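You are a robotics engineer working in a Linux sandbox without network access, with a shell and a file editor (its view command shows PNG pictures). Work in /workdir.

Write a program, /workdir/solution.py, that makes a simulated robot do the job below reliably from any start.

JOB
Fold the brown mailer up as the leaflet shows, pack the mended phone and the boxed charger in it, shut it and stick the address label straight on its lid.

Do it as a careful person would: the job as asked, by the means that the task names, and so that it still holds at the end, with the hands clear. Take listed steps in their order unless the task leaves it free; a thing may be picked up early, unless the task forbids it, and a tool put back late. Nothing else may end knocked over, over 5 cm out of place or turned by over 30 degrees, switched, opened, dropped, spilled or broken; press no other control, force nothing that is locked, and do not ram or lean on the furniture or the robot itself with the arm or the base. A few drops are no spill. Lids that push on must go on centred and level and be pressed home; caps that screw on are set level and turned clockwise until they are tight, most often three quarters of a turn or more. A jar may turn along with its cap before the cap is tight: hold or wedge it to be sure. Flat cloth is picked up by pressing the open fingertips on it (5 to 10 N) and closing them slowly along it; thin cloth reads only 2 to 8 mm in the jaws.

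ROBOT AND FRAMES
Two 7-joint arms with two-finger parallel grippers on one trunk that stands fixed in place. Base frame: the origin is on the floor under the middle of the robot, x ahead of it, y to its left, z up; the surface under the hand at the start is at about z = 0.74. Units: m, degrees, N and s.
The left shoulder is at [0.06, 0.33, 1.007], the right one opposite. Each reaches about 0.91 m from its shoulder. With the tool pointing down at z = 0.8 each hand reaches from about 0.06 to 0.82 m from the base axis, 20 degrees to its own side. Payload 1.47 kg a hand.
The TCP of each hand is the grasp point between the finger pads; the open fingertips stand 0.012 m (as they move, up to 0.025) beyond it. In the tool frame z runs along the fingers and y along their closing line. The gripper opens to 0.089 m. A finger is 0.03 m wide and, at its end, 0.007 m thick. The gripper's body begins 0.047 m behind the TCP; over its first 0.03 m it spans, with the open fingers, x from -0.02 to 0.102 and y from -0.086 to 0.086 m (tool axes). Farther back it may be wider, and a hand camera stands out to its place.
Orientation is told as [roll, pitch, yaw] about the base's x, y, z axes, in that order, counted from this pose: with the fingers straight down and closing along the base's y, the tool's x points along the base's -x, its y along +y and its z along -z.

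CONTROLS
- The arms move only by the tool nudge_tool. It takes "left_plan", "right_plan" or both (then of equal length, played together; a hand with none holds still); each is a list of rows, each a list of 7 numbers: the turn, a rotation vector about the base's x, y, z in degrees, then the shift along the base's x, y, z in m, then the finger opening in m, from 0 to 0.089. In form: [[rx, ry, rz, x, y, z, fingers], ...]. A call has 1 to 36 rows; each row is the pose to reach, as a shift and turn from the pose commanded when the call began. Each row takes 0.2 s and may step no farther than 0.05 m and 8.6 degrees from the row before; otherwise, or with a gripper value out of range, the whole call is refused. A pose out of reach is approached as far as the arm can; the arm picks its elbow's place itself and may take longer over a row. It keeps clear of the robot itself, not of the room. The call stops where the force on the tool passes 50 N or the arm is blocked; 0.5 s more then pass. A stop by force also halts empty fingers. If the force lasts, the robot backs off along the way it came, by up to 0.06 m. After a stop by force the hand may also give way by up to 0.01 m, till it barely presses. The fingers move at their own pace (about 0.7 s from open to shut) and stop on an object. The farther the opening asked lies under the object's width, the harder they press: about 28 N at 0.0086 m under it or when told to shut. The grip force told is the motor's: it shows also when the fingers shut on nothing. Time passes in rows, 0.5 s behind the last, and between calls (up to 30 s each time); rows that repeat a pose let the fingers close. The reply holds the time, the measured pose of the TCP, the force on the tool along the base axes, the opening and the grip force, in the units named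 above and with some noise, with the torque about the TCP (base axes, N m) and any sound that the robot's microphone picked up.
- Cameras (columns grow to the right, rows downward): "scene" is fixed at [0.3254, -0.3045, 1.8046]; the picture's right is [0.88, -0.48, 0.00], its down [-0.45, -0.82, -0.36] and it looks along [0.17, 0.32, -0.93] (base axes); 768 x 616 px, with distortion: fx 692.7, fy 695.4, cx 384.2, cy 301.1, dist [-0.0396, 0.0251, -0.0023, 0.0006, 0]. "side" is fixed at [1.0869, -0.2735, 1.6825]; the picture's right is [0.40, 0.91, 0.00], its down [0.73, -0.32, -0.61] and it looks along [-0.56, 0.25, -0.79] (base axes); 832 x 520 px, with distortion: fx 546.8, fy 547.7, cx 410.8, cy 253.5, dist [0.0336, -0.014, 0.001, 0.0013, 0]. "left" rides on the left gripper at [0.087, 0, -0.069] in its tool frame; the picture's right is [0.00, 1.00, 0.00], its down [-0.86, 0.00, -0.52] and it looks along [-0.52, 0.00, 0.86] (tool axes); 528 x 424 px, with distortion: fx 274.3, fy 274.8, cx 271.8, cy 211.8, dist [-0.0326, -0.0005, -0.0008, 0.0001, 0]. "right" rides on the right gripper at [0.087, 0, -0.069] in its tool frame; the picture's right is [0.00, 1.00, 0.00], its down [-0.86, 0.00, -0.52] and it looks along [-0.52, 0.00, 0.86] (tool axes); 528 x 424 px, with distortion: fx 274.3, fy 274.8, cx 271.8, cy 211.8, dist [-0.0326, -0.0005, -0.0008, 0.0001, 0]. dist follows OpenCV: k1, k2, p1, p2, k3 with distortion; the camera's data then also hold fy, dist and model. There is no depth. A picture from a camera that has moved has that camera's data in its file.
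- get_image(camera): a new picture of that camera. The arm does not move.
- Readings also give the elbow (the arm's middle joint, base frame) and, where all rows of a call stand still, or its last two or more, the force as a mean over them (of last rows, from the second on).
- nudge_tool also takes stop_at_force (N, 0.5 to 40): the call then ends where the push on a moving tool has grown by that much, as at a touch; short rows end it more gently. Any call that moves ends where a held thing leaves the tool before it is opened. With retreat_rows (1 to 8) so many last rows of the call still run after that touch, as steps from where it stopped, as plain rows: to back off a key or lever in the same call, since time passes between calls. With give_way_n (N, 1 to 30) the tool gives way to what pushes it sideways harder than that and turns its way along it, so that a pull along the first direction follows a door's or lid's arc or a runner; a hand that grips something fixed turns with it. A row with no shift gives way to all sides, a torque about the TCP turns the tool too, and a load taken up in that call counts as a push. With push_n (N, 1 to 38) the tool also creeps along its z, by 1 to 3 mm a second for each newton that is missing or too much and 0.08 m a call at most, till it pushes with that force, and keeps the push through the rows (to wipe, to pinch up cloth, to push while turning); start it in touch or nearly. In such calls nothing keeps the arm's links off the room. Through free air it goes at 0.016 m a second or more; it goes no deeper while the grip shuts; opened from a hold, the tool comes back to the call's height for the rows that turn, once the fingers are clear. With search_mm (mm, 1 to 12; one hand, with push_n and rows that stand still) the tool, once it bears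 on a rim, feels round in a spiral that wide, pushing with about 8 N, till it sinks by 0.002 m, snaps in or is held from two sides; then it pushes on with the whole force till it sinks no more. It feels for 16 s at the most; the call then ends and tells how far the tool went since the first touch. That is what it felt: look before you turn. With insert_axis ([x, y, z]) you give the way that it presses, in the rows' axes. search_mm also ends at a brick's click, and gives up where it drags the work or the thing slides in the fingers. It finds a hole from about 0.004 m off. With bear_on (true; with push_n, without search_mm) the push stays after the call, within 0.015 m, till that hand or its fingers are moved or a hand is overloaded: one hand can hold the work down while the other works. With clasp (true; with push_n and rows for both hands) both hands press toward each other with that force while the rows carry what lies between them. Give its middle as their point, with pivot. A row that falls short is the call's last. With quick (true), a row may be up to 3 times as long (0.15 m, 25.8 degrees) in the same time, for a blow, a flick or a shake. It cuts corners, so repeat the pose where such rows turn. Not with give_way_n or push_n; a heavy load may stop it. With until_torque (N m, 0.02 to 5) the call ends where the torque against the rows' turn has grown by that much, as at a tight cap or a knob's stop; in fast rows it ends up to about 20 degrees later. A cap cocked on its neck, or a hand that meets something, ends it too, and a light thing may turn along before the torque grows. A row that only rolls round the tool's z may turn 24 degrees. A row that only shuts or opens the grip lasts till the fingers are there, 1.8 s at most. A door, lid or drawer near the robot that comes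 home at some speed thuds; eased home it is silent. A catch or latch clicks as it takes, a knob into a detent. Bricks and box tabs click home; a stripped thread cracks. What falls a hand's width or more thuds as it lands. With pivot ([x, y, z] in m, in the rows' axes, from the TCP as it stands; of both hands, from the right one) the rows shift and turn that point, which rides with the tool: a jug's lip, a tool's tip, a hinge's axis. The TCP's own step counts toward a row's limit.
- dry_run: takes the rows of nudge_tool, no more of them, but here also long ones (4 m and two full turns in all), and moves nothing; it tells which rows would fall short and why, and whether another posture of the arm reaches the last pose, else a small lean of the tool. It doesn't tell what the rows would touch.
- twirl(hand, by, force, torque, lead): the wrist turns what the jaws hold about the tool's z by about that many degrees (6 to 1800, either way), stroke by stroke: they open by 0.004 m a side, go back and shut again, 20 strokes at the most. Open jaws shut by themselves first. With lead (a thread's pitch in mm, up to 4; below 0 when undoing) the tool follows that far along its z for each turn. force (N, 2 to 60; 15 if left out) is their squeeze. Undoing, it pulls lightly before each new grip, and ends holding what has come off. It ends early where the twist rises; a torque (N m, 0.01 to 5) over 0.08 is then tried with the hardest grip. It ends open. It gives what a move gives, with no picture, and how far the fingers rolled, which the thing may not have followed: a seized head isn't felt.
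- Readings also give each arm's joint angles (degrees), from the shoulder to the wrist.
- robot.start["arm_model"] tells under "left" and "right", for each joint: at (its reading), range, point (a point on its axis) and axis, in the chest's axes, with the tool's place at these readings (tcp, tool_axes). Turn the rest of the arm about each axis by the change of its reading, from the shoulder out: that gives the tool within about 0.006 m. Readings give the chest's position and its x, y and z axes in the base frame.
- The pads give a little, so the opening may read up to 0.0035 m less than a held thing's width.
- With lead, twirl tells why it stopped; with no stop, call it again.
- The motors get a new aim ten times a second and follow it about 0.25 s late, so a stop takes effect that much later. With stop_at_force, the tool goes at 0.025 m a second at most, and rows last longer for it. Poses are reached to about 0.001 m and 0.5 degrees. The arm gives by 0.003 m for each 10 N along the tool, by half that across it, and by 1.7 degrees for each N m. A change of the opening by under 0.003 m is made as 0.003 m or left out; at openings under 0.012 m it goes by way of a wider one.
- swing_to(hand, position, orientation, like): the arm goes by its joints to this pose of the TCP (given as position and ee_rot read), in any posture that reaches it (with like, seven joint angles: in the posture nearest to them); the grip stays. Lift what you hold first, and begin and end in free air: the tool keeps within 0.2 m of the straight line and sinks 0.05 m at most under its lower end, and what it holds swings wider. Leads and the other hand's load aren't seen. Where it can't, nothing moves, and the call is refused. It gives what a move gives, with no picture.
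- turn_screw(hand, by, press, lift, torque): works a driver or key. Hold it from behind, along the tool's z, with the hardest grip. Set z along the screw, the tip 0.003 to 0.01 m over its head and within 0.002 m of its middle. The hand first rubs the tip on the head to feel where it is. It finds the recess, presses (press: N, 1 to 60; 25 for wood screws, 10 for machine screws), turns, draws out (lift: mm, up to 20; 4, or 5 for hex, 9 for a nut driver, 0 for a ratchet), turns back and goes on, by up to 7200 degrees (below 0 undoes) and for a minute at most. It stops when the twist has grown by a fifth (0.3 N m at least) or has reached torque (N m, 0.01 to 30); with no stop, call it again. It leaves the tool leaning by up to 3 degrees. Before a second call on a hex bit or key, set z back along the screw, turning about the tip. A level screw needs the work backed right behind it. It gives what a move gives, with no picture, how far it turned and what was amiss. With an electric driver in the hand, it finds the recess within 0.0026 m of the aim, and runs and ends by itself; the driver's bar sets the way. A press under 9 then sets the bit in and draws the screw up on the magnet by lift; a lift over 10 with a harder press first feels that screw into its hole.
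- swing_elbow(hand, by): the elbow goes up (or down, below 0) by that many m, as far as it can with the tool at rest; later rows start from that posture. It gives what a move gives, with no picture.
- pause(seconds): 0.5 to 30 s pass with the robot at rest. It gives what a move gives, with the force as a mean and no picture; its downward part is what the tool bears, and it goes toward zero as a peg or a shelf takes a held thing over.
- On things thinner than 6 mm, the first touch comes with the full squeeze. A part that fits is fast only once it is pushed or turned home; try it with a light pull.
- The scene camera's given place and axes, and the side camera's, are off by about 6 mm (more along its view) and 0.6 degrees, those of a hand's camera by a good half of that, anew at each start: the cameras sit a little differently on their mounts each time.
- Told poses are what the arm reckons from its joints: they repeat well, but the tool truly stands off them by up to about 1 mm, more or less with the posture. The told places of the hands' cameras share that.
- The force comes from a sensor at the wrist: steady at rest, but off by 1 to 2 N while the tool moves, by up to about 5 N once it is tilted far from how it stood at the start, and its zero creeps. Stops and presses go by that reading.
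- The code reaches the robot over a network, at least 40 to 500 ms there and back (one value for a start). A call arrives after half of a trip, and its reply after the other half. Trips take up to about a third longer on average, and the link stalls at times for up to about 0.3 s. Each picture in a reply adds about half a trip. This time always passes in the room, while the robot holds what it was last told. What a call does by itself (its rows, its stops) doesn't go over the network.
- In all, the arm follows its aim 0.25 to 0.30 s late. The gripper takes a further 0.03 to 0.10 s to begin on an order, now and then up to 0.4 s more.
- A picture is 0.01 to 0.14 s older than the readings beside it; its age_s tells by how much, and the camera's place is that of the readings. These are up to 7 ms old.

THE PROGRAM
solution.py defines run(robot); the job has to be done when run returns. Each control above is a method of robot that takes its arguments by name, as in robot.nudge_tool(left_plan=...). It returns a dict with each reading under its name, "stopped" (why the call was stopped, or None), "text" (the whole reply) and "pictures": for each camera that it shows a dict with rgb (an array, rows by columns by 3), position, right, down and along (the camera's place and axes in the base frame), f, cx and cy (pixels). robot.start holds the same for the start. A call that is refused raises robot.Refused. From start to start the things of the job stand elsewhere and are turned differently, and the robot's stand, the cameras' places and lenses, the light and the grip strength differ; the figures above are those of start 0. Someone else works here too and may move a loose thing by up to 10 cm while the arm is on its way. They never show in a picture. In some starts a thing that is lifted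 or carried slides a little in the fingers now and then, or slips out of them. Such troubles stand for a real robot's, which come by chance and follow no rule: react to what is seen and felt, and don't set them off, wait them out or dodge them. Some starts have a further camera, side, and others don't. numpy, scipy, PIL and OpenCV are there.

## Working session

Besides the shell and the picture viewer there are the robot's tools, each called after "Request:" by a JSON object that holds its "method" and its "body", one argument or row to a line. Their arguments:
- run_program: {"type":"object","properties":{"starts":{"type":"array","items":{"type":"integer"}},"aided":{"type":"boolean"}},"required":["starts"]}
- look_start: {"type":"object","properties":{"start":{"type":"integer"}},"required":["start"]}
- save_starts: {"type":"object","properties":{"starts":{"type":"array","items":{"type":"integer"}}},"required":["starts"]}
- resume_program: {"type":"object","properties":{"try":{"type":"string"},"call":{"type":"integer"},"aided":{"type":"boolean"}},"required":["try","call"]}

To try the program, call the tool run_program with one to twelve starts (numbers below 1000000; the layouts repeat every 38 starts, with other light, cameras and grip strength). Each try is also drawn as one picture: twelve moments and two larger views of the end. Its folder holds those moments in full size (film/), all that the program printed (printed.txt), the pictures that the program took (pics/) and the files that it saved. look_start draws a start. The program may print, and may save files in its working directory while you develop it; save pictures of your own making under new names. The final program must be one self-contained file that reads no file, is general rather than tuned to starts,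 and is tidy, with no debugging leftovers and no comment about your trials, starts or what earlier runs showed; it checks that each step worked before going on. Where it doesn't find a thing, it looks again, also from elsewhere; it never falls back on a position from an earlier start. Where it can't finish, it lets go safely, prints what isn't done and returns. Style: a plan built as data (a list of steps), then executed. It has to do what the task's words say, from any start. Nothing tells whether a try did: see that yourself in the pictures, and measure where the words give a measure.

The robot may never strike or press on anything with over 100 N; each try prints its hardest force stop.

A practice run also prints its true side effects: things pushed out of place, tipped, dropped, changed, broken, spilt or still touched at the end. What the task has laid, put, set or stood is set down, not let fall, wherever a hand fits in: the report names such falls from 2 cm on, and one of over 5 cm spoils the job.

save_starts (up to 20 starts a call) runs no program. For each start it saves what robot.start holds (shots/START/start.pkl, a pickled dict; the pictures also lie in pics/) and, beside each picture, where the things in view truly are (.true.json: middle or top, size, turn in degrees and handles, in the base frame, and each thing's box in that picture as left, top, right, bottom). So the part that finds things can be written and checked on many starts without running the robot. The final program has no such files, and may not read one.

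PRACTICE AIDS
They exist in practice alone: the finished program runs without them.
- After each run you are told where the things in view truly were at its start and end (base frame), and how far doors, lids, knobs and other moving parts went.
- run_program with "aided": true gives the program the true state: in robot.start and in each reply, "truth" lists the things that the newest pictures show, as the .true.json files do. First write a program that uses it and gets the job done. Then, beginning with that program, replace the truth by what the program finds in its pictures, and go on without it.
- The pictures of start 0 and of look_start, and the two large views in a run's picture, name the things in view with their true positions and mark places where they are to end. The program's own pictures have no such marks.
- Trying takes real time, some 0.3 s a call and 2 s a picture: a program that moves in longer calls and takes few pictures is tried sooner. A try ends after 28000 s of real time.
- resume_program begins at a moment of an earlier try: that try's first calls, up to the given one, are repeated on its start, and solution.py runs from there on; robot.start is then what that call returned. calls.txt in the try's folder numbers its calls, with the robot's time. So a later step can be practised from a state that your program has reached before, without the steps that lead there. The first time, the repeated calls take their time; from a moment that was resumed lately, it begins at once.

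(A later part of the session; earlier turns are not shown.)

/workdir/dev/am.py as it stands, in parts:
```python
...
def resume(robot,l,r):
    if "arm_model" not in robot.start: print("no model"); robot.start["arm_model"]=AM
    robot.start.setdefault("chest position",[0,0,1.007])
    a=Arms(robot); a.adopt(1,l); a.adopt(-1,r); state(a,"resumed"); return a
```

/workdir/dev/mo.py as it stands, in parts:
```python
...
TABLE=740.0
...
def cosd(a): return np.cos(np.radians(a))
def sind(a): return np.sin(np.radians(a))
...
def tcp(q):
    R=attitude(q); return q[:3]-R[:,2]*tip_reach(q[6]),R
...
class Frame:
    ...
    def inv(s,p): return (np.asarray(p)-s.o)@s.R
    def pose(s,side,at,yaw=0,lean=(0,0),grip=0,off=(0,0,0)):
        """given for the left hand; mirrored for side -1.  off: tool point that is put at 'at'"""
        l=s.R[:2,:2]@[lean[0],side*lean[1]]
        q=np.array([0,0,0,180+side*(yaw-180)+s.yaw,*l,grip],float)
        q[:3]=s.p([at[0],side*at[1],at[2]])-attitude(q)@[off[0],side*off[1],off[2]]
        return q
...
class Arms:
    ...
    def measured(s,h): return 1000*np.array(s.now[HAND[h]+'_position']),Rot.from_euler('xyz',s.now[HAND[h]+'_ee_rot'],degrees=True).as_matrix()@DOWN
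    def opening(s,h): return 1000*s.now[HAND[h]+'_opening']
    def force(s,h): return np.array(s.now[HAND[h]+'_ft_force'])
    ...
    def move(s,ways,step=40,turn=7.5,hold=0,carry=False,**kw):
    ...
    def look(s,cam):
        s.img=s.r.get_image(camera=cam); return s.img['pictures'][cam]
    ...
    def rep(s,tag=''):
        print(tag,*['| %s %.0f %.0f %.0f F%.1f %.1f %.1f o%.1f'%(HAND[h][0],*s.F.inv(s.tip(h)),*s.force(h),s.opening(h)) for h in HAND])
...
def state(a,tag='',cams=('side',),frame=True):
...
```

Request:
{"method": "resume_program", "body": {
  "try": "048_start5",
  "call": 163,
  "aided": true
}}

```text
start 5: the program ran to its end; ended at 299 s after 23 calls; force stops 0; side effects: post box left back ear is still touched; post box right inner is still touched; post box left front ear is still touched; post box lid is still touched; post box left dust is still touched; picture: runs/056_start5/film.png
truly, at the start (base frame, m): brown mailer middle [0.543, 0.072, 0.741], turned -89.0 degrees; mended phone middle [0.687, -0.282, 0.754], turned 139.0 degrees; brown mailer inside top [0.547, 0.072, 0.743], turned -89.0 degrees; boxed charger middle [0.764, -0.194, 0.756], turned 139.0 degrees; address label middle [0.672, 0.381, 0.815], turned -55.0 degrees; brown mailer left front ear middle [0.461, 0.183, 0.741], turned to -0.0 degrees (shut 90.0, open 0.0); brown mailer front wall middle [0.461, 0.071, 0.741], turned to 0.0 degrees (shut 90.0, open 0.0); brown mailer left outer wall middle [0.541, 0.196, 0.741], turned to -0.0 degrees (shut 90.0, open 0.0); brown mailer left wall top middle [0.541, 0.229, 0.741], turned to -0.0 degrees (shut 90.0, open 0.0); brown mailer left inner wall middle [0.54, 0.262, 0.741], turned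 to -0.0 degrees (shut 90.0, open 0.0); brown mailer left back ear middle [0.622, 0.185, 0.741], turned to 0.0 degrees (shut 90.0, open 0.0); brown mailer right front ear middle [0.463, -0.042, 0.741], turned to -0.0 degrees (shut 90.0, open 0.0); brown mailer back wall middle [0.625, 0.073, 0.741], turned to -0.0 degrees (shut 90.0, open 0.0); brown mailer right outer wall middle [0.544, -0.052, 0.741], turned to -0.0 degrees (shut 90.0, open 0.0); brown mailer right wall top middle [0.544, -0.086, 0.741], turned to -0.0 degrees (shut 90.0, open 0.0); brown mailer left lid wing middle [0.704, 0.178, 0.741], turned to 0.0 degrees (shut 90.0, open 0.0)
truly, at the end (base frame, m): brown mailer middle [0.459, -0.005, 0.741], turned -92.0 degrees; mended phone middle [0.687, -0.282, 0.754], turned 139.0 degrees; boxed charger middle [0.764, -0.194, 0.756], turned 139.0 degrees; address label middle [0.672, 0.381, 0.815], turned -55.0 degrees; brown mailer right inner wall middle [0.456, -0.08, 0.781], turned to 92.8 degrees (shut 90.0, open 0.0); brown mailer right outer wall middle [0.456, -0.1, 0.772], turned to 87.4 degrees (shut 90.0, open 0.0); brown mailer right back ear middle [0.486, -0.097, 0.771], turned to 89.2 degrees (shut 90.0, open 0.0); brown mailer left front ear middle [0.433, 0.082, 0.77], turned to 98.5 degrees (shut 90.0, open 0.0); brown mailer left back ear middle [0.492, 0.083, 0.771], turned to 92.2 degrees (shut 90.0, open 0.0); brown mailer left outer wall middle [0.463, 0.115, 0.756], turned to 29.2 degrees (shut 90.0, open 0.0); brown mailer left wall top middle [0.464, 0.144, 0.773], turned to 0.2 degrees (shut 90.0, open 0.0); brown mailer left lid wing middle [0.52, 0.097, 0.852], turned to -1.4 degrees (shut 90.0, open 0.0); brown mailer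 right lid wing middle [0.512, -0.112, 0.852], turned to 0.9 degrees (shut 90.0, open 0.0); brown mailer left inner wall middle [0.465, 0.173, 0.789], turned to -0.0 degrees (shut 90.0, open 0.0); brown mailer back wall middle [0.511, -0.007, 0.772], turned to 87.8 degrees (shut 90.0, open 0.0); brown mailer front wall middle [0.408, -0.004, 0.772], turned to 91.4 degrees (shut 90.0, open 0.0)
truly, parts that move: brown mailer left front ear turns from 90 (shut) to 0 (open) degrees: -0 at the start, -0 to 98.5 on the way, 98.5 at the end; brown mailer front wall turns from 90 (shut) to 0 (open) degrees: 0 at the start, 0 to 91.4 on the way, 91.4 at the end; brown mailer left outer wall turns from 90 (shut) to 0 (open) degrees: -0 at the start, -0 to 29.2 on the way, 29.2 at the end; brown mailer left wall top turns from 90 (shut) to 0 (open) degrees: -0 at the start, -0 to 0.2 on the way, 0.2 at the end; brown mailer left inner wall turns from 90 (shut) to 0 (open) degrees: -0 at the start, -0 to -0 on the way, -0 at the end; brown mailer left back ear turns from 90 (shut) to 0 (open) degrees: 0 at the start, 0 to 92.2 on the way, 92.2 at the end; brown mailer right front ear turns from 90 (shut) to 0 (open) degrees: -0 at the start, -0 to -0 on the way, -0 at the end; brown mailer back wall turns from 90 (shut) to 0 (open) degrees: -0 at the start, -0 to 87.8 on the way, 87.8 at the end
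## resumed [0.459, -0.004, 0.741] -91.0 0 F=91 lfe=98 lbe=92 rbe=89 lo=29 ro=89 rt=73 ri=99
open | l -1 83 41 F-1.6 4.5 25.4 o17.1 | r 9 -89 38 F-0.1 1.0 1.9 o26.2
    gf 0.5 {'F': 91.4, 'ro': 88.2, 'rt': 67.6, 'ri': 89.5, 'rw': 1.1}
z30 | l -1 83 41 F-1.9 4.2 25.3 o17.1 | r 9 -88 30 F0.8 0.8 1.4 o26.2
    gf 0.5 {'B': 87.8, 'ro': 88.5, 'rt': 66.8, 'ri': 93.5, 'rw': 1.1}
z24 | l -1 83 41 F-1.7 4.0 25.3 o17.1 | r 9 -87 24 F-0.2 -0.3 1.8 o26.2
    gf 0.3 {'B': 87.8, 'ro': 88.6, 'rt': 66.6, 'ri': 95.1, 'rw': 1.0}
z18 | l -1 83 41 F-1.4 4.0 24.8 o17.1 | r 12 -85 22 F-0.3 -1.9 6.6 o26.2
    gf 0.5 {'B': 87.8, 'ro': 88.5, 'rt': 66.1, 'ri': 94.7, 'rw': 1.0}
v78 | l -1 83 41 F-1.5 3.8 25.0 o17.1 | r 10 -90 22 F1.3 1.7 1.3 o26.2
    gf 0.7 {'B': 87.8, 'ro': 89.1, 'rt': 66.0, 'ri': 101.1, 'rw': 0.9}
v82 | l -1 83 41 F-1.4 3.7 24.8 o17.1 | r 10 -95 21 F-0.4 1.0 1.3 o26.2
    gf 0.3 {'F': 91.4, 'ro': 89.6, 'rt': 67.1, 'ri': 106.9, 'rw': 0.9}
v84 | l -1 83 41 F-1.3 3.3 24.9 o17.1 | r 9 -97 20 F0.5 1.3 -0.1 o26.2
    gf 1.1 {'F': 91.4, 'ro': 89.8, 'rt': 67.4, 'ri': 109.4, 'rw': 0.9}
v86 | l -1 83 41 F-1.1 3.1 24.5 o17.1 | r 9 -99 20 F-0.9 1.5 -0.3 o26.2
    gf 0.7 {'F': 91.4, 'ro': 90.0, 'rt': 67.9, 'ri': 111.7, 'rw': 0.9}
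v88 | l -1 83 41 F-1.2 3.0 24.8 o17.1 | r 9 -100 20 F-0.8 3.7 0.4 o26.9
    gf 1.9 {'F': 91.4, 'ro': 90.1, 'rt': 68.0, 'ri': 112.0, 'rw': 0.9}
v90 | l -1 82 41 F-0.9 2.4 24.4 o17.1 | r 9 -100 20 F0.0 5.5 0.1 o27.3
    gf 3.2 {'F': 91.4, 'ro': 90.1, 'rt': 67.9, 'ri': 112.0, 'rw': 0.9}
back | l -1 82 41 F-1.0 2.6 24.8 o17.1 | r 9 -90 26 F0.2 0.2 0.6 o50.4
    gf 0.2 {'B': 87.8, 'ro': 87.4, 'rt': 57.2, 'ri': 92.8, 'rw': 0.9}
```

```bash
cd /workdir
cat > dev/x.py <<'E'
def run(robot):
    a=resume(robot,270,180); h=-1; F=a.F; U=9
    a.q[1][6]=16; a.q[h][6]=a.opening(h)
    def st(tag):
        a.rep(tag); state(a,'',('side',),frame=False); print('    ',{k:round(v,1) for k,v in a.A.items() if k in('F','B','rt','ri','ro')})
    C=lambda z,v,g=58,l=0:F.pose(h,(U,v+g/2*cosd(l),z-g/2*sind(l)),180,(0,l),g)
    a.move({h:[C(42,72,35,15),C(32,66,50,5),C(22,61)]},step=4,turn=5,hold=2); st('low')
    for v,z in ((68,22),(72,24),(77,26),(82,27),(85,27),(88,26),(89,21)):
        a.move({h:[C(z,v)]},step=1.5,hold=2); st('v%d'%v)
    a.move({h:[C(22,80),C(27,65)]},step=5,hold=3); st('back')
E
dev/mk
```

```text
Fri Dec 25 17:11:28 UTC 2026
```

Request:
{"method": "resume_program", "body": {
  "try": "054_start5",
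  "call": 164,
  "aided": true
}}

```text
start 5: the program ran to its end; ended at 302 s after 19 calls; force stops 0; side effects: post box right dust is still touched; post box left back ear is still touched; post box right inner is still touched; post box left front ear is still touched; post box left dust is still touched; picture: runs/057_start5/film.png
truly, at the start (base frame, m): brown mailer middle [0.543, 0.072, 0.741], turned -89.0 degrees; mended phone middle [0.687, -0.282, 0.754], turned 139.0 degrees; brown mailer inside top [0.547, 0.072, 0.743], turned -89.0 degrees; boxed charger middle [0.764, -0.194, 0.756], turned 139.0 degrees; address label middle [0.672, 0.381, 0.815], turned -55.0 degrees; brown mailer left front ear middle [0.461, 0.183, 0.741], turned to -0.0 degrees (shut 90.0, open 0.0); brown mailer front wall middle [0.461, 0.071, 0.741], turned to 0.0 degrees (shut 90.0, open 0.0); brown mailer left outer wall middle [0.541, 0.196, 0.741], turned to -0.0 degrees (shut 90.0, open 0.0); brown mailer left wall top middle [0.541, 0.229, 0.741], turned to -0.0 degrees (shut 90.0, open 0.0); brown mailer left inner wall middle [0.54, 0.262, 0.741], turned to -0.0 degrees (shut 90.0, open 0.0); brown mailer left back ear middle [0.622, 0.185, 0.741], turned to 0.0 degrees (shut 90.0, open 0.0); brown mailer right front ear middle [0.463, -0.042, 0.741], turned to -0.0 degrees (shut 90.0, open 0.0); brown mailer back wall middle [0.625, 0.073, 0.741], turned to -0.0 degrees (shut 90.0, open 0.0); brown mailer right outer wall middle [0.544, -0.052, 0.741], turned to -0.0 degrees (shut 90.0, open 0.0); brown mailer right wall top middle [0.544, -0.086, 0.741], turned to -0.0 degrees (shut 90.0, open 0.0); brown mailer left lid wing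 middle [0.704, 0.178, 0.741], turned to 0.0 degrees (shut 90.0, open 0.0)
truly, at the end (base frame, m): brown mailer middle [0.458, -0.012, 0.742], turned -92.0 degrees; mended phone middle [0.687, -0.282, 0.754], turned 139.0 degrees; boxed charger middle [0.764, -0.194, 0.756], turned 139.0 degrees; address label middle [0.672, 0.381, 0.815], turned -55.0 degrees; brown mailer right outer wall middle [0.455, -0.106, 0.773], turned to 88.5 degrees (shut 90.0, open 0.0); brown mailer right inner wall middle [0.456, -0.082, 0.779], turned to 52.9 degrees (shut 90.0, open 0.0); brown mailer right back ear middle [0.485, -0.103, 0.773], turned to 89.3 degrees (shut 90.0, open 0.0); brown mailer left front ear middle [0.433, 0.078, 0.77], turned to 93.2 degrees (shut 90.0, open 0.0); brown mailer left back ear middle [0.492, 0.078, 0.771], turned to 87.5 degrees (shut 90.0, open 0.0); brown mailer left outer wall middle [0.463, 0.108, 0.756], turned to 29.2 degrees (shut 90.0, open 0.0); brown mailer left wall top middle [0.464, 0.138, 0.773], turned to 0.2 degrees (shut 90.0, open 0.0); brown mailer left lid wing middle [0.52, 0.091, 0.852], turned to -1.4 degrees (shut 90.0, open 0.0); brown mailer right lid wing middle [0.511, -0.118, 0.854], turned to 1.8 degrees (shut 90.0, open 0.0); brown mailer left inner wall middle [0.465, 0.166, 0.789], turned to -0.0 degrees (shut 90.0, open 0.0); brown mailer back wall middle [0.511, -0.014, 0.773], turned to 87.5 degrees (shut 90.0, open 0.0); brown mailer front wall middle [0.408, -0.01, 0.772], turned to 91.3 degrees (shut 90.0, open 0.0)
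truly, parts that move: brown mailer left front ear turns from 90 (shut) to 0 (open) degrees: -0 at the start, -0 to 98.3 on the way, 93.2 at the end; brown mailer front wall turns from 90 (shut) to 0 (open) degrees: 0 at the start, 0 to 91.3 on the way, 91.3 at the end; brown mailer left outer wall turns from 90 (shut) to 0 (open) degrees: -0 at the start, -0 to 29.2 on the way, 29.2 at the end; brown mailer left wall top turns from 90 (shut) to 0 (open) degrees: -0 at the start, -0 to 0.2 on the way, 0.2 at the end; brown mailer left inner wall turns from 90 (shut) to 0 (open) degrees: -0 at the start, -0 to -0 on the way, -0 at the end; brown mailer left back ear turns from 90 (shut) to 0 (open) degrees: 0 at the start, 0 to 92.1 on the way, 87.5 at the end; brown mailer right front ear turns from 90 (shut) to 0 (open) degrees: -0 at the start, -0 to -0 on the way, -0 at the end; brown mailer back wall turns from 90 (shut) to 0 (open) degrees: -0 at the start, -0 to 87.5 on the way, 87.5 at the end
## resumed [0.459, -0.004, 0.741] -91.0 0 lfe=98 lbe=92 rbe=89 lo=29 ro=90 rt=99 ri=49
low | l -1 84 41 F-1.8 4.6 25.2 o17.1 | r 11 -92 23 F0.3 -3.7 6.6 o59.2
     {'ro': 89.3, 'rt': 98.2, 'ri': 50.3}
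v68 | l -1 83 41 F-1.7 4.2 25.3 o16.8 | r 11 -95 23 F1.9 2.4 5.6 o59.2
     {'ro': 89.2, 'rt': 98.2, 'ri': 53.9}
v72 | l -1 83 41 F-1.8 4.0 25.2 o16.8 | r 9 -101 22 F1.3 1.7 1.2 o59.2
     {'ro': 89.1, 'rt': 98.2, 'ri': 61.4}
v77 | l -1 83 41 F-1.4 2.5 24.5 o17.1 | r 7 -103 23 F0.2 6.6 -0.3 o58.1
     {'ro': 89.1, 'rt': 97.9, 'ri': 62.9}
v82 | l -1 80 41 F-1.2 -0.3 25.5 o17.1 | r 6 -106 24 F0.2 9.2 -1.2 o58.4
     {'ro': 89.1, 'rt': 97.3, 'ri': 63.7}
v85 | l -1 79 41 F-0.4 -2.4 24.5 o17.1 | r 6 -108 25 F0.1 11.3 -1.2 o58.8
     {'ro': 89.0, 'rt': 96.5, 'ri': 64.7}
v88 | l -1 79 41 F-1.1 -3.1 25.9 o17.5 | r 7 -111 24 F0.0 10.8 -0.4 o58.8
     {'ro': 89.1, 'rt': 95.4, 'ri': 66.2}
v89 | l -1 79 41 F-0.5 -3.2 25.8 o17.5 | r 7 -112 24 F-3.3 8.9 7.9 o59.2
     {'ro': 89.1, 'rt': 95.1, 'ri': 66.7}
back | l -1 79 41 F-1.2 -1.2 26.9 o17.1 | r 9 -96 25 F1.2 -2.9 3.1 o56.7
     {'ro': 88.5, 'rt': 92.7, 'ri': 52.9}
```

```bash
cd /workdir
cat > dev/x.py <<'E'
def run(robot):
    a=resume(robot,270,180); h=-1; F=a.F; U=12
    a.q[1][6]=16; a.q[h][6]=a.opening(h)
    def st(tag):
        a.rep(tag); state(a,'',('side',),frame=False); print('    ',{k:round(v,1) for k,v in a.A.items() if k in('F','B','rt','ri','ro','rw')})
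    C=lambda z,v,g=89,yaw=200,u=U:F.pose(h,(u,v,z),yaw,(0,0),g,off=(15,g/2,0))
    a.move({h:[C(37,76,26,180,22),C(37,76,55,185,20),C(34,76,89,200)]},step=5,turn=4,hold=3); st('open')
    a.move({h:[C(22,75)]},step=3,hold=2); st('z22')
    for z,v in ((20,82),(18,87),(14,87),(10,87),(6,87),(3,87),(0,87)):
        a.move({h:[C(z,v)]},step=2,hold=2); st('z%d v%d'%(z,v))
        if a.force(h)[2]>20: break
    a.look('right')
    a.move({h:[C(15,85),C(22,70)]},step=5,hold=3); st('back')
E
dev/mk
```

```text
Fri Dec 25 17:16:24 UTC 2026
```

Request:
{"method": "resume_program", "body": {
  "try": "048_start5",
  "call": 163,
  "aided": true
}}

```text
start 5: the program ran to its end; ended at 299 s after 22 calls; force stops 0; side effects: post box right dust is still touched; post box left back ear is still touched; post box right inner is still touched; post box left front ear is still touched; post box lid is still touched; picture: runs/058_start5/film.png
truly, at the start (base frame, m): brown mailer middle [0.543, 0.072, 0.741], turned -89.0 degrees; mended phone middle [0.687, -0.282, 0.754], turned 139.0 degrees; brown mailer inside top [0.547, 0.072, 0.743], turned -89.0 degrees; boxed charger middle [0.764, -0.194, 0.756], turned 139.0 degrees; address label middle [0.672, 0.381, 0.815], turned -55.0 degrees; brown mailer left front ear middle [0.461, 0.183, 0.741], turned to -0.0 degrees (shut 90.0, open 0.0); brown mailer front wall middle [0.461, 0.071, 0.741], turned to 0.0 degrees (shut 90.0, open 0.0); brown mailer left outer wall middle [0.541, 0.196, 0.741], turned to -0.0 degrees (shut 90.0, open 0.0); brown mailer left wall top middle [0.541, 0.229, 0.741], turned to -0.0 degrees (shut 90.0, open 0.0); brown mailer left inner wall middle [0.54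, 0.262, 0.741], turned to -0.0 degrees (shut 90.0, open 0.0); brown mailer left back ear middle [0.622, 0.185, 0.741], turned to 0.0 degrees (shut 90.0, open 0.0); brown mailer right front ear middle [0.463, -0.042, 0.741], turned to -0.0 degrees (shut 90.0, open 0.0); brown mailer back wall middle [0.625, 0.073, 0.741], turned to -0.0 degrees (shut 90.0, open 0.0); brown mailer right outer wall middle [0.544, -0.052, 0.741], turned to -0.0 degrees (shut 90.0, open 0.0); brown mailer right wall top middle [0.544, -0.086, 0.741], turned to -0.0 degrees (shut 90.0, open 0.0); brown mailer left lid wing middle [0.704, 0.178, 0.741], turned to 0.0 degrees (shut 90.0, open 0.0)
truly, at the end (base frame, m): brown mailer middle [0.458, -0.005, 0.743], turned -92.0 degrees; mended phone middle [0.687, -0.282, 0.754], turned 139.0 degrees; boxed charger middle [0.764, -0.194, 0.756], turned 139.0 degrees; address label middle [0.672, 0.381, 0.815], turned -55.0 degrees; brown mailer right outer wall middle [0.455, -0.099, 0.775], turned to 88.8 degrees (shut 90.0, open 0.0); brown mailer right inner wall middle [0.455, -0.084, 0.78], turned to 100.3 degrees (shut 90.0, open 0.0); brown mailer right wall top middle [0.455, -0.096, 0.807], turned to 62.4 degrees (shut 90.0, open 0.0); brown mailer left front ear middle [0.433, 0.083, 0.77], turned to 98.5 degrees (shut 90.0, open 0.0); brown mailer left back ear middle [0.492, 0.083, 0.771], turned to 91.8 degrees (shut 90.0, open 0.0); brown mailer right back ear middle [0.485, -0.096, 0.774], turned to 89.3 degrees (shut 90.0, open 0.0); brown mailer left outer wall middle [0.463, 0.115, 0.756], turned to 29.2 degrees (shut 90.0, open 0.0); brown mailer left wall top middle [0.464, 0.145, 0.772], turned to 0.2 degrees (shut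 90.0, open 0.0); brown mailer left lid wing middle [0.521, 0.098, 0.852], turned to -1.4 degrees (shut 90.0, open 0.0); brown mailer left inner wall middle [0.465, 0.174, 0.788], turned to -0.0 degrees (shut 90.0, open 0.0); brown mailer front wall middle [0.408, -0.003, 0.773], turned to 91.4 degrees (shut 90.0, open 0.0); brown mailer back wall middle [0.511, -0.007, 0.774], turned to 87.8 degrees (shut 90.0, open 0.0)
truly, parts that move: brown mailer left front ear turns from 90 (shut) to 0 (open) degrees: -0 at the start, -0 to 99 on the way, 98.5 at the end; brown mailer front wall turns from 90 (shut) to 0 (open) degrees: 0 at the start, 0 to 91.4 on the way, 91.4 at the end; brown mailer left outer wall turns from 90 (shut) to 0 (open) degrees: -0 at the start, -0 to 29.2 on the way, 29.2 at the end; brown mailer left wall top turns from 90 (shut) to 0 (open) degrees: -0 at the start, -0 to 0.2 on the way, 0.2 at the end; brown mailer left inner wall turns from 90 (shut) to 0 (open) degrees: -0 at the start, -0 to -0 on the way, -0 at the end; brown mailer left back ear turns from 90 (shut) to 0 (open) degrees: 0 at the start, 0 to 92.5 on the way, 91.8 at the end; brown mailer right front ear turns from 90 (shut) to 0 (open) degrees: -0 at the start, -0 to -0 on the way, -0 at the end; brown mailer back wall turns from 90 (shut) to 0 (open) degrees: -0 at the start, -0 to 87.8 on the way, 87.8 at the end
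## resumed [0.459, -0.004, 0.741] -91.0 0 F=91 lfe=98 lbe=92 rbe=89 lo=29 ro=89 rt=73 ri=99
open | l -1 83 41 F-1.2 3.5 24.8 o17.1 | r -17 -113 34 F0.2 1.2 0.8 o88.9
     {'F': 91.4, 'ro': 88.5, 'rt': 59.8, 'ri': 100.2, 'rw': 2.7}
z22 | l -1 83 41 F-1.4 3.3 24.9 o17.1 | r -16 -113 23 F0.9 -2.4 2.8 o88.9
     {'F': 91.4, 'ro': 88.9, 'rt': 64.6, 'ri': 100.6, 'rw': 1.0}
z20 v82 | l -1 82 41 F-1.3 3.1 25.0 o17.1 | r -17 -119 20 F-0.3 1.1 -0.3 o88.9
     {'F': 91.4, 'B': 87.8, 'ro': 89.7, 'rt': 65.5, 'ri': 108.3}
z18 v87 | l -1 82 41 F-1.4 2.8 24.7 o17.1 | r -17 -123 18 F-0.9 2.0 1.4 o88.9
     {'F': 91.4, 'B': 87.8, 'ro': 90.1, 'rt': 66.7, 'ri': 113.2}
z14 v87 | l -1 82 41 F-1.3 2.5 24.6 o17.1 | r -17 -123 15 F0.4 2.6 2.1 o88.9
     {'F': 91.4, 'B': 87.8, 'ro': 90.1, 'rt': 67.0, 'ri': 112.9}
z10 v87 | l -1 82 41 F-1.1 2.6 24.6 o17.1 | r -16 -123 12 F-1.3 3.0 5.1 o88.9
     {'F': 91.4, 'B': 87.8, 'ro': 90.0, 'rt': 68.5, 'ri': 110.7}
z6 v87 | l -1 82 41 F-1.0 2.3 24.3 o17.1 | r -15 -122 11 F-0.8 3.0 7.4 o88.9
     {'F': 91.4, 'B': 87.8, 'ro': 89.8, 'rt': 69.5, 'ri': 108.5}
z3 v87 | l -1 82 41 F-2.0 3.9 26.8 o17.1 | r -15 -121 9 F-0.6 3.0 10.4 o89.2
     {'F': 91.4, 'B': 87.8, 'ro': 89.8, 'rt': 69.6, 'ri': 108.4}
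z0 v87 | l -1 82 41 F-1.6 3.3 26.4 o17.1 | r -14 -121 8 F-2.4 2.3 14.8 o89.2
     {'F': 91.4, 'B': 87.8, 'ro': 89.8, 'rt': 69.7, 'ri': 108.3}
back | l -1 83 41 F-2.3 5.3 27.5 o17.5 | r -17 -110 22 F-0.1 -5.0 -0.1 o88.9
     {'F': 91.4, 'B': 87.8, 'ro': 88.8, 'rt': 62.4, 'ri': 100.3}
```

```bash
cd /workdir; sed -n 163,186p runs/058_start5/calls.txt | tr '\n' ';'
cat > dev/x.py <<'E'
def run(robot):
    a=resume(robot,270,200); h=-1; F=a.F; U=12
    a.q[1][6]=16; a.q[h][6]=89
    def st(tag):
        a.rep(tag); state(a,'',('side',),frame=False); print('    ',{k:round(v,1) for k,v in a.A.items() if k in('F','B','rt','ri','ro','rw')})
    C=lambda z,v,l=0,g=89,yaw=200,u=U:F.pose(h,(u,v,z),yaw,(0,l),g,off=(15,g/2,0))
    a.q[h]=C(10,87); a.aim[h]=tcp(a.q[h])
    for z,v,l in ((7,88.5,-2),(5,90,-4),(3,91,-5),(1,92,-6),(-2,93,-7)):
        a.move({h:[C(z,v,l)]},step=1.5,hold=2); st('z%d v%d'%(z,v))
        if a.force(h)[2]>22: break
    a.move({h:[C(15,85),C(22,70)]},step=5,hold=3); st('back')
E
dev/mk
```

```text
163 279.3 s get_image;164 279.4 s get_image;165 282.6 s nudge_tool;166 282.7 s get_image;167 284.7 s nudge_tool;168 284.7 s get_image;169 286.5 s nudge_tool;170 286.6 s get_image;171 288.2 s nudge_tool;172 288.2 s get_image;173 289.6 s nudge_tool;174 289.7 s get_image;175 291.1 s nudge_tool;176 291.2 s get_image;177 292.6 s nudge_tool;178 292.6 s get_image;179 294.0 s nudge_tool;180 294.1 s get_image;181 295.5 s nudge_tool;182 295.5 s get_image;183 295.6 s get_image;184 298.4 s nudge_tool;185 298.5 s get_image;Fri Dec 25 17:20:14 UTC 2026
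```

Request:
{"method": "resume_program", "body": {
  "try": "058_start5",
  "call": 176,
  "aided": true
}}

```text
start 5: the program ran to its end; ended at 301 s after 13 calls; force stops 0; side effects: post box right dust is still touched; post box left back ear is still touched; post box right inner is still touched; post box left front ear is still touched; post box lid is still touched; picture: runs/059_start5/film.png
truly, at the start (base frame, m): brown mailer middle [0.543, 0.072, 0.741], turned -89.0 degrees; mended phone middle [0.687, -0.282, 0.754], turned 139.0 degrees; brown mailer inside top [0.547, 0.072, 0.743], turned -89.0 degrees; boxed charger middle [0.764, -0.194, 0.756], turned 139.0 degrees; address label middle [0.672, 0.381, 0.815], turned -55.0 degrees; brown mailer left front ear middle [0.461, 0.183, 0.741], turned to -0.0 degrees (shut 90.0, open 0.0); brown mailer front wall middle [0.461, 0.071, 0.741], turned to 0.0 degrees (shut 90.0, open 0.0); brown mailer left outer wall middle [0.541, 0.196, 0.741], turned to -0.0 degrees (shut 90.0, open 0.0); brown mailer left wall top middle [0.541, 0.229, 0.741], turned to -0.0 degrees (shut 90.0, open 0.0); brown mailer left inner wall middle [0.54, 0.262, 0.741], turned to -0.0 degrees (shut 90.0, open 0.0); brown mailer left back ear middle [0.622, 0.185, 0.741], turned to 0.0 degrees (shut 90.0, open 0.0); brown mailer right front ear middle [0.463, -0.042, 0.741], turned to -0.0 degrees (shut 90.0, open 0.0); brown mailer back wall middle [0.625, 0.073, 0.741], turned to -0.0 degrees (shut 90.0, open 0.0); brown mailer right outer wall middle [0.544, -0.052, 0.741], turned to -0.0 degrees (shut 90.0, open 0.0); brown mailer right wall top middle [0.544, -0.086, 0.741], turned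 to -0.0 degrees (shut 90.0, open 0.0); brown mailer left lid wing middle [0.704, 0.178, 0.741], turned to 0.0 degrees (shut 90.0, open 0.0)
truly, at the end (base frame, m): brown mailer middle [0.458, -0.006, 0.743], turned -92.0 degrees; mended phone middle [0.687, -0.282, 0.754], turned 139.0 degrees; boxed charger middle [0.764, -0.194, 0.756], turned 139.0 degrees; address label middle [0.672, 0.381, 0.815], turned -55.0 degrees; brown mailer right outer wall middle [0.455, -0.099, 0.775], turned to 88.8 degrees (shut 90.0, open 0.0); brown mailer right inner wall middle [0.455, -0.084, 0.781], turned to 100.3 degrees (shut 90.0, open 0.0); brown mailer right wall top middle [0.455, -0.096, 0.807], turned to 62.5 degrees (shut 90.0, open 0.0); brown mailer left front ear middle [0.433, 0.082, 0.77], turned to 98.4 degrees (shut 90.0, open 0.0); brown mailer left back ear middle [0.492, 0.083, 0.771], turned to 91.6 degrees (shut 90.0, open 0.0); brown mailer right back ear middle [0.485, -0.097, 0.775], turned to 89.3 degrees (shut 90.0, open 0.0); brown mailer left outer wall middle [0.463, 0.114, 0.756], turned to 29.2 degrees (shut 90.0, open 0.0); brown mailer left wall top middle [0.464, 0.144, 0.772], turned to 0.2 degrees (shut 90.0, open 0.0); brown mailer left lid wing middle [0.521, 0.098, 0.852], turned to -1.4 degrees (shut 90.0, open 0.0); brown mailer left inner wall middle [0.465, 0.173, 0.788], turned to -0.0 degrees (shut 90.0, open 0.0); brown mailer front wall middle [0.408, -0.003, 0.773], turned to 91.4 degrees (shut 90.0, open 0.0); brown mailer back wall middle [0.511, -0.007, 0.774], turned to 87.8 degrees (shut 90.0, open 0.0)
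truly, parts that move: brown mailer left front ear turns from 90 (shut) to 0 (open) degrees: -0 at the start, -0 to 99.1 on the way, 98.4 at the end; brown mailer front wall turns from 90 (shut) to 0 (open) degrees: 0 at the start, 0 to 91.4 on the way, 91.4 at the end; brown mailer left outer wall turns from 90 (shut) to 0 (open) degrees: -0 at the start, -0 to 29.2 on the way, 29.2 at the end; brown mailer left wall top turns from 90 (shut) to 0 (open) degrees: -0 at the start, -0 to 0.2 on the way, 0.2 at the end; brown mailer left inner wall turns from 90 (shut) to 0 (open) degrees: -0 at the start, -0 to -0 on the way, -0 at the end; brown mailer left back ear turns from 90 (shut) to 0 (open) degrees: 0 at the start, 0 to 92.5 on the way, 91.6 at the end; brown mailer right front ear turns from 90 (shut) to 0 (open) degrees: -0 at the start, -0 to -0 on the way, -0 at the end; brown mailer back wall turns from 90 (shut) to 0 (open) degrees: -0 at the start, -0 to 87.8 on the way, 87.8 at the end
## resumed [0.458, -0.005, 0.741] -92.0 0 F=91 B=88 lfe=99 lbe=92 rbe=90 lo=29 ro=90 rt=68 ri=111
z7 v88 | l -1 83 41 F-1.1 2.3 24.5 o17.1 | r -13 -123 12 F0.3 4.4 4.8 o88.9
     {'F': 91.4, 'B': 87.8, 'ro': 89.9, 'rt': 69.4, 'ri': 110.1}
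z5 v90 | l -1 83 41 F-2.3 3.4 26.9 o17.1 | r -13 -123 11 F1.0 5.4 4.8 o88.9
     {'F': 91.4, 'B': 87.8, 'ro': 90.0, 'rt': 69.3, 'ri': 110.7}
z3 v91 | l -1 83 41 F-2.3 3.6 26.7 o17.1 | r -12 -123 10 F-0.6 4.9 7.7 o88.9
     {'F': 91.4, 'B': 87.8, 'ro': 90.0, 'rt': 69.2, 'ri': 110.8}
z1 v92 | l -1 83 41 F-1.8 3.4 26.4 o17.1 | r -12 -124 11 F-1.8 4.6 10.2 o89.2
     {'F': 91.4, 'B': 87.8, 'ro': 90.0, 'rt': 69.2, 'ri': 110.8}
z-2 v93 | l -1 83 41 F-1.7 2.9 26.2 o17.1 | r -12 -124 10 F-3.3 4.8 13.1 o89.2
     {'F': 91.4, 'B': 87.8, 'ro': 90.0, 'rt': 69.4, 'ri': 110.7}
back | l -1 84 41 F-2.3 4.9 27.2 o17.5 | r -14 -109 21 F-0.1 -5.0 0.5 o88.9
     {'F': 91.4, 'B': 87.8, 'ro': 88.8, 'rt': 62.5, 'ri': 100.3}
```

```bash
cd /workdir; ls runs/059_start5/pics runs/059_start5/film runs/058_start5/pics; python3 - <<'E'
import cv2,glob,numpy as np
f=sorted(glob.glob('runs/059_start5/pics/*_side.png'))[-2]
im=cv2.imread(f); a=cv2.resize(im[130:400,330:620],None,fx=2.6,fy=2.6,interpolation=cv2.INTER_CUBIC)
g=sorted(glob.glob('runs/058_start5/pics/*_right.png'))[-1]
b=cv2.imread(g); b=cv2.resize(b,None,fx=a.shape[0]/b.shape[0],fy=a.shape[0]/b.shape[0])
cv2.imwrite('dev/m.png',np.hstack([a,b[:a.shape[0]]]))
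E
```

```text
runs/058_start5/pics:
201_side.json
201_side.png
202_side.json
202_side.png
204_side.json
204_side.png
206_side.json
206_side.png
208_side.json
208_side.png
210_side.json
210_side.png
212_side.json
212_side.png
214_side.json
214_side.png
216_side.json
216_side.png
219_side.json
219_side.png
221_side.json
221_side.png
222_right.json
222_right.png
224_side.json
224_side.png

runs/059_start5/film:
00_279s.png
01_279s.png
02_279s.png
03_294s.png
04_294s.png
05_294s.png
06_294s.png
07_294s.png
08_294s.png
09_301s.png
10_301s.png
11_301s.png

runs/059_start5/pics:
215_side.json
215_side.png
216_side.json
216_side.png
218_side.json
218_side.png
220_side.json
220_side.png
223_side.json
223_side.png
225_side.json
225_side.png
227_side.json
227_side.png
229_side.json
229_side.png
```

View /workdir/dev/m.png

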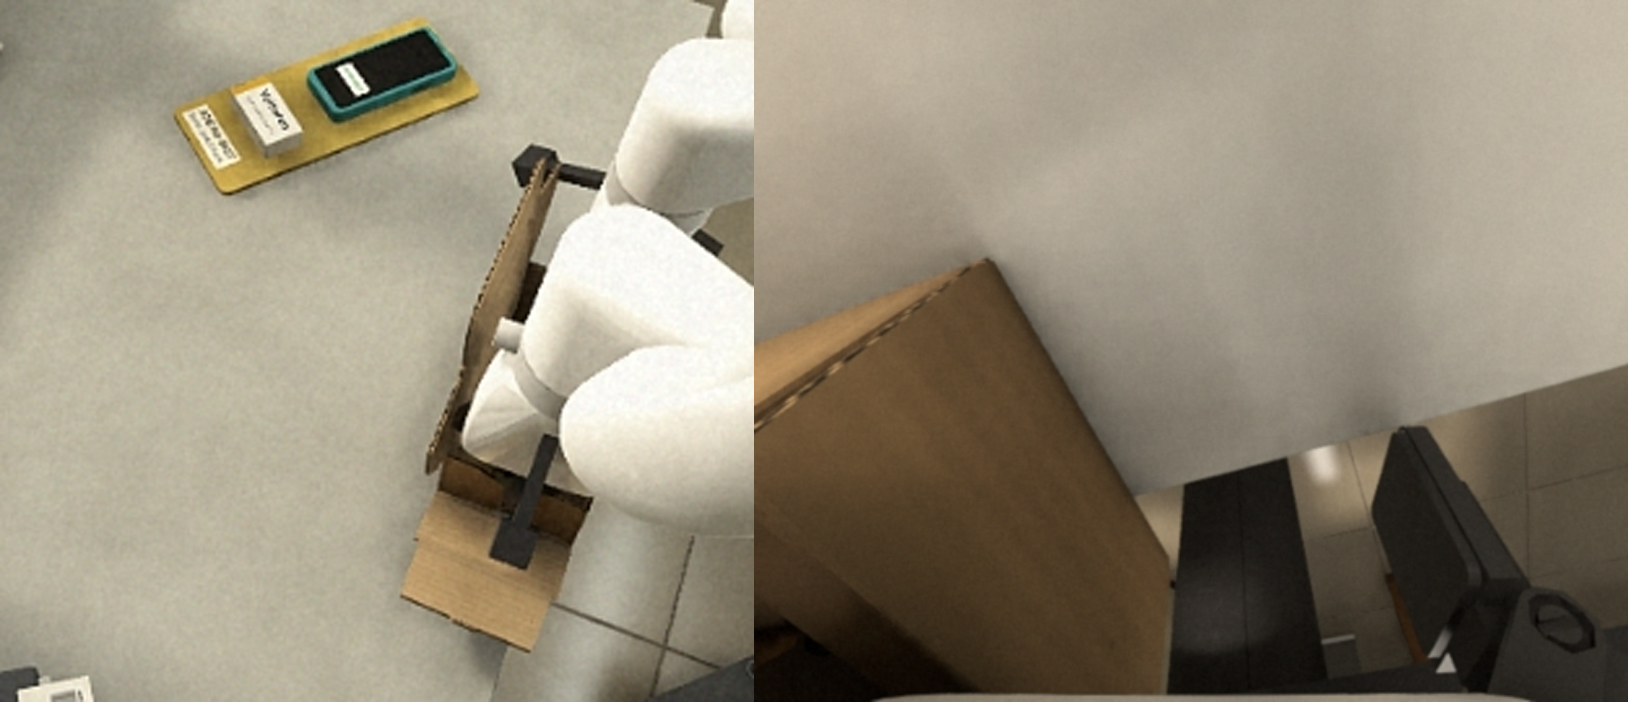

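```bash
cd /workdir; cat > dev/x.py <<'E'
def run(robot):
    a=resume(robot,270,200); h=-1; F=a.F; U=12
    a.q[1][6]=16; a.q[h][6]=89; last=[None]
    def st(tag):
        f=a.force(h); t=1000*np.array(a.now['right_ft_torque']); p=a.measured(h)[0]
        s=''
        if last[0] is not None:
            df=f-last[0][0]; dt=t-last[0][1]; r=np.cross(df,dt)/(df@df); r=p+r; r=r+df*(TABLE+66-r[2])/df[2]; s='at %s df %s'%(np.round(F.inv(r)),np.round(df,1))
        else: last[0]=f,t
        a.rep(tag); state(a,'',('side',),frame=False); print('    ',s,{k:round(v,1) for k,v in a.A.items() if k in('rt','ri','ro','rw')})
    C=lambda z,v,l=0,g=89,yaw=200,u=U:F.pose(h,(u,v,z),yaw,(0,l),g,off=(15,g/2,0))
    a.q[h]=C(10,87); a.aim[h]=tcp(a.q[h])
    for z,v,l in ((18,87,-2),(6,88,-3),(0,89,-3),(-6,89,-3),(-12,90,-3),(-12,94,-6),(-12,86,0)):
        a.move({h:[C(z,v,l)]},step=2,hold=3); st('z%d v%d'%(z,v))
        if a.force(h)[2]>38: break
    a.move({h:[C(15,85),C(22,74)]},step=5,hold=3); st('back')
E
dev/mk
```

```text
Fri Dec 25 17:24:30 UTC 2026
```

Request:
{"method": "resume_program", "body": {
  "try": "058_start5",
  "call": 176,
  "aided": true
}}

```text
start 5: the program ran to its end; ended at 309 s after 17 calls; force stops 0; side effects: post box right dust is still touched; post box left back ear is still touched; post box right inner is still touched; post box left front ear is still touched; post box lid is still touched; picture: runs/060_start5/film.png
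truly, at the start (base frame, m): brown mailer middle [0.543, 0.072, 0.741], turned -89.0 degrees; mended phone middle [0.687, -0.282, 0.754], turned 139.0 degrees; brown mailer inside top [0.547, 0.072, 0.743], turned -89.0 degrees; boxed charger middle [0.764, -0.194, 0.756], turned 139.0 degrees; address label middle [0.672, 0.381, 0.815], turned -55.0 degrees; brown mailer left front ear middle [0.461, 0.183, 0.741], turned to -0.0 degrees (shut 90.0, open 0.0); brown mailer front wall middle [0.461, 0.071, 0.741], turned to 0.0 degrees (shut 90.0, open 0.0); brown mailer left outer wall middle [0.541, 0.196, 0.741], turned to -0.0 degrees (shut 90.0, open 0.0); brown mailer left wall top middle [0.541, 0.229, 0.741], turned to -0.0 degrees (shut 90.0, open 0.0); brown mailer left inner wall middle [0.54, 0.262, 0.741], turned to -0.0 degrees (shut 90.0, open 0.0); brown mailer left back ear middle [0.622, 0.185, 0.741], turned to 0.0 degrees (shut 90.0, open 0.0); brown mailer right front ear middle [0.463, -0.042, 0.741], turned to -0.0 degrees (shut 90.0, open 0.0); brown mailer back wall middle [0.625, 0.073, 0.741], turned to -0.0 degrees (shut 90.0, open 0.0); brown mailer right outer wall middle [0.544, -0.052, 0.741], turned to -0.0 degrees (shut 90.0, open 0.0); brown mailer right wall top middle [0.544, -0.086, 0.741], turned to -0.0 degrees (shut 90.0, open 0.0); brown mailer left lid wing middle [0.704, 0.178, 0.741], turned to 0.0 degrees (shut 90.0, open 0.0)
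truly, at the end (base frame, m): brown mailer middle [0.458, -0.006, 0.743], turned -93.0 degrees; mended phone middle [0.687, -0.282, 0.754], turned 139.0 degrees; boxed charger middle [0.764, -0.194, 0.756], turned 139.0 degrees; address label middle [0.672, 0.381, 0.815], turned -55.0 degrees; brown mailer right outer wall middle [0.454, -0.099, 0.775], turned to 89.0 degrees (shut 90.0, open 0.0); brown mailer right inner wall middle [0.454, -0.085, 0.78], turned to 102.3 degrees (shut 90.0, open 0.0); brown mailer right wall top middle [0.454, -0.096, 0.807], turned to 62.6 degrees (shut 90.0, open 0.0); brown mailer left front ear middle [0.434, 0.082, 0.77], turned to 98.9 degrees (shut 90.0, open 0.0); brown mailer left back ear middle [0.492, 0.082, 0.771], turned to 91.9 degrees (shut 90.0, open 0.0); brown mailer right back ear middle [0.484, -0.097, 0.774], turned to 89.3 degrees (shut 90.0, open 0.0); brown mailer left outer wall middle [0.464, 0.114, 0.756], turned to 29.2 degrees (shut 90.0, open 0.0); brown mailer left wall top middle [0.465, 0.144, 0.772], turned to 0.2 degrees (shut 90.0, open 0.0); brown mailer left lid wing middle [0.521, 0.097, 0.852], turned to -1.4 degrees (shut 90.0, open 0.0); brown mailer left inner wall middle [0.466, 0.173, 0.788], turned to -0.0 degrees (shut 90.0, open 0.0); brown mailer front wall middle [0.407, -0.003, 0.773], turned to 91.4 degrees (shut 90.0, open 0.0); brown mailer back wall middle [0.511, -0.008, 0.774], turned to 87.8 degrees (shut 90.0, open 0.0)
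truly, parts that move: brown mailer left front ear turns from 90 (shut) to 0 (open) degrees: -0 at the start, -0 to 99.6 on the way, 98.9 at the end; brown mailer front wall turns from 90 (shut) to 0 (open) degrees: 0 at the start, 0 to 91.4 on the way, 91.4 at the end; brown mailer left outer wall turns from 90 (shut) to 0 (open) degrees: -0 at the start, -0 to 29.2 on the way, 29.2 at the end; brown mailer left wall top turns from 90 (shut) to 0 (open) degrees: -0 at the start, -0 to 0.2 on the way, 0.2 at the end; brown mailer left inner wall turns from 90 (shut) to 0 (open) degrees: -0 at the start, -0 to -0 on the way, -0 at the end; brown mailer left back ear turns from 90 (shut) to 0 (open) degrees: 0 at the start, 0 to 92.8 on the way, 91.9 at the end; brown mailer right front ear turns from 90 (shut) to 0 (open) degrees: -0 at the start, -0 to -0 on the way, -0 at the end; brown mailer back wall turns from 90 (shut) to 0 (open) degrees: -0 at the start, -0 to 87.9 on the way, 87.8 at the end
## resumed [0.458, -0.005, 0.741] -92.0 0 F=91 B=88 lfe=99 lbe=92 rbe=90 lo=29 ro=90 rt=68 ri=111
z18 v87 | l -1 82 41 F-2.7 2.6 26.6 o17.1 | r -14 -123 19 F-0.5 1.0 -0.2 o88.9
      {'ro': 90.0, 'rt': 67.6, 'ri': 111.8}
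z6 v88 | l -1 82 41 F-2.6 2.1 26.3 o17.1 | r -14 -123 11 F0.3 2.6 4.7 o88.9
     at [ 10. -87.  66.] df [0.8 1.6 4.9] {'ro': 90.0, 'rt': 67.9, 'ri': 111.0}
z0 v89 | l -1 82 41 F-2.0 1.6 26.0 o17.1 | r -12 -122 9 F-3.0 2.9 12.6 o88.9
     at [ 11. -90.  66.] df [-2.5  1.9 12.8] {'ro': 89.8, 'rt': 69.6, 'ri': 108.6}
z-6 v89 | l -1 82 41 F-1.5 1.6 25.7 o17.1 | r -11 -121 7 F-6.8 0.2 22.8 o89.2
     at [ -4. -87.  66.] df [-6.3 -0.8 23. ] {'ro': 89.8, 'rt': 69.7, 'ri': 108.4}
z-12 v90 | l -1 82 41 F-1.0 1.3 25.3 o17.1 | r -11 -120 7 F-10.0 0.2 33.3 o89.2
     at [-14. -88.  66.] df [-9.5 -0.8 33.5] {'ro': 89.8, 'rt': 69.9, 'ri': 108.2}
z-12 v94 | l -1 82 41 F-0.8 1.1 25.1 o17.1 | r -11 -122 8 F-9.6 2.7 31.3 o89.2
     at [-17. -70.  66.] df [-9.1  1.7 31.5] {'ro': 89.8, 'rt': 69.9, 'ri': 108.2}
z-12 v86 | l -1 82 41 F-0.7 1.4 25.0 o17.1 | r -10 -117 5 F-9.5 -1.5 33.6 o88.9
     at [-15. -88.  66.] df [-9.  -2.5 33.8] {'ro': 89.8, 'rt': 69.9, 'ri': 108.2}
back | l -1 83 41 F-2.1 4.0 27.2 o17.5 | r -14 -112 22 F-0.3 -3.4 -0.3 o88.9
     at [  306. -3186.    66.] df [ 0.2 -4.4 -0.1] {'ro': 89.0, 'rt': 62.6, 'ri': 102.3}
```

```bash
cd /workdir; sed -i 's/((18,87,-2),(6,88,-3).*)):/((18,87,-4),(14,92,-7),(4,94,-7),(-3,94,-7),(-9,94,-7),(-15,94,-7),(-15,90,-4)):/' dev/x.py; grep "for z" dev/x.py; dev/mk
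```

```text
    for z,v,l in ((18,87,-4),(14,92,-7),(4,94,-7),(-3,94,-7),(-9,94,-7),(-15,94,-7),(-15,90,-4)):
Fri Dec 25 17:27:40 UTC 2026
```

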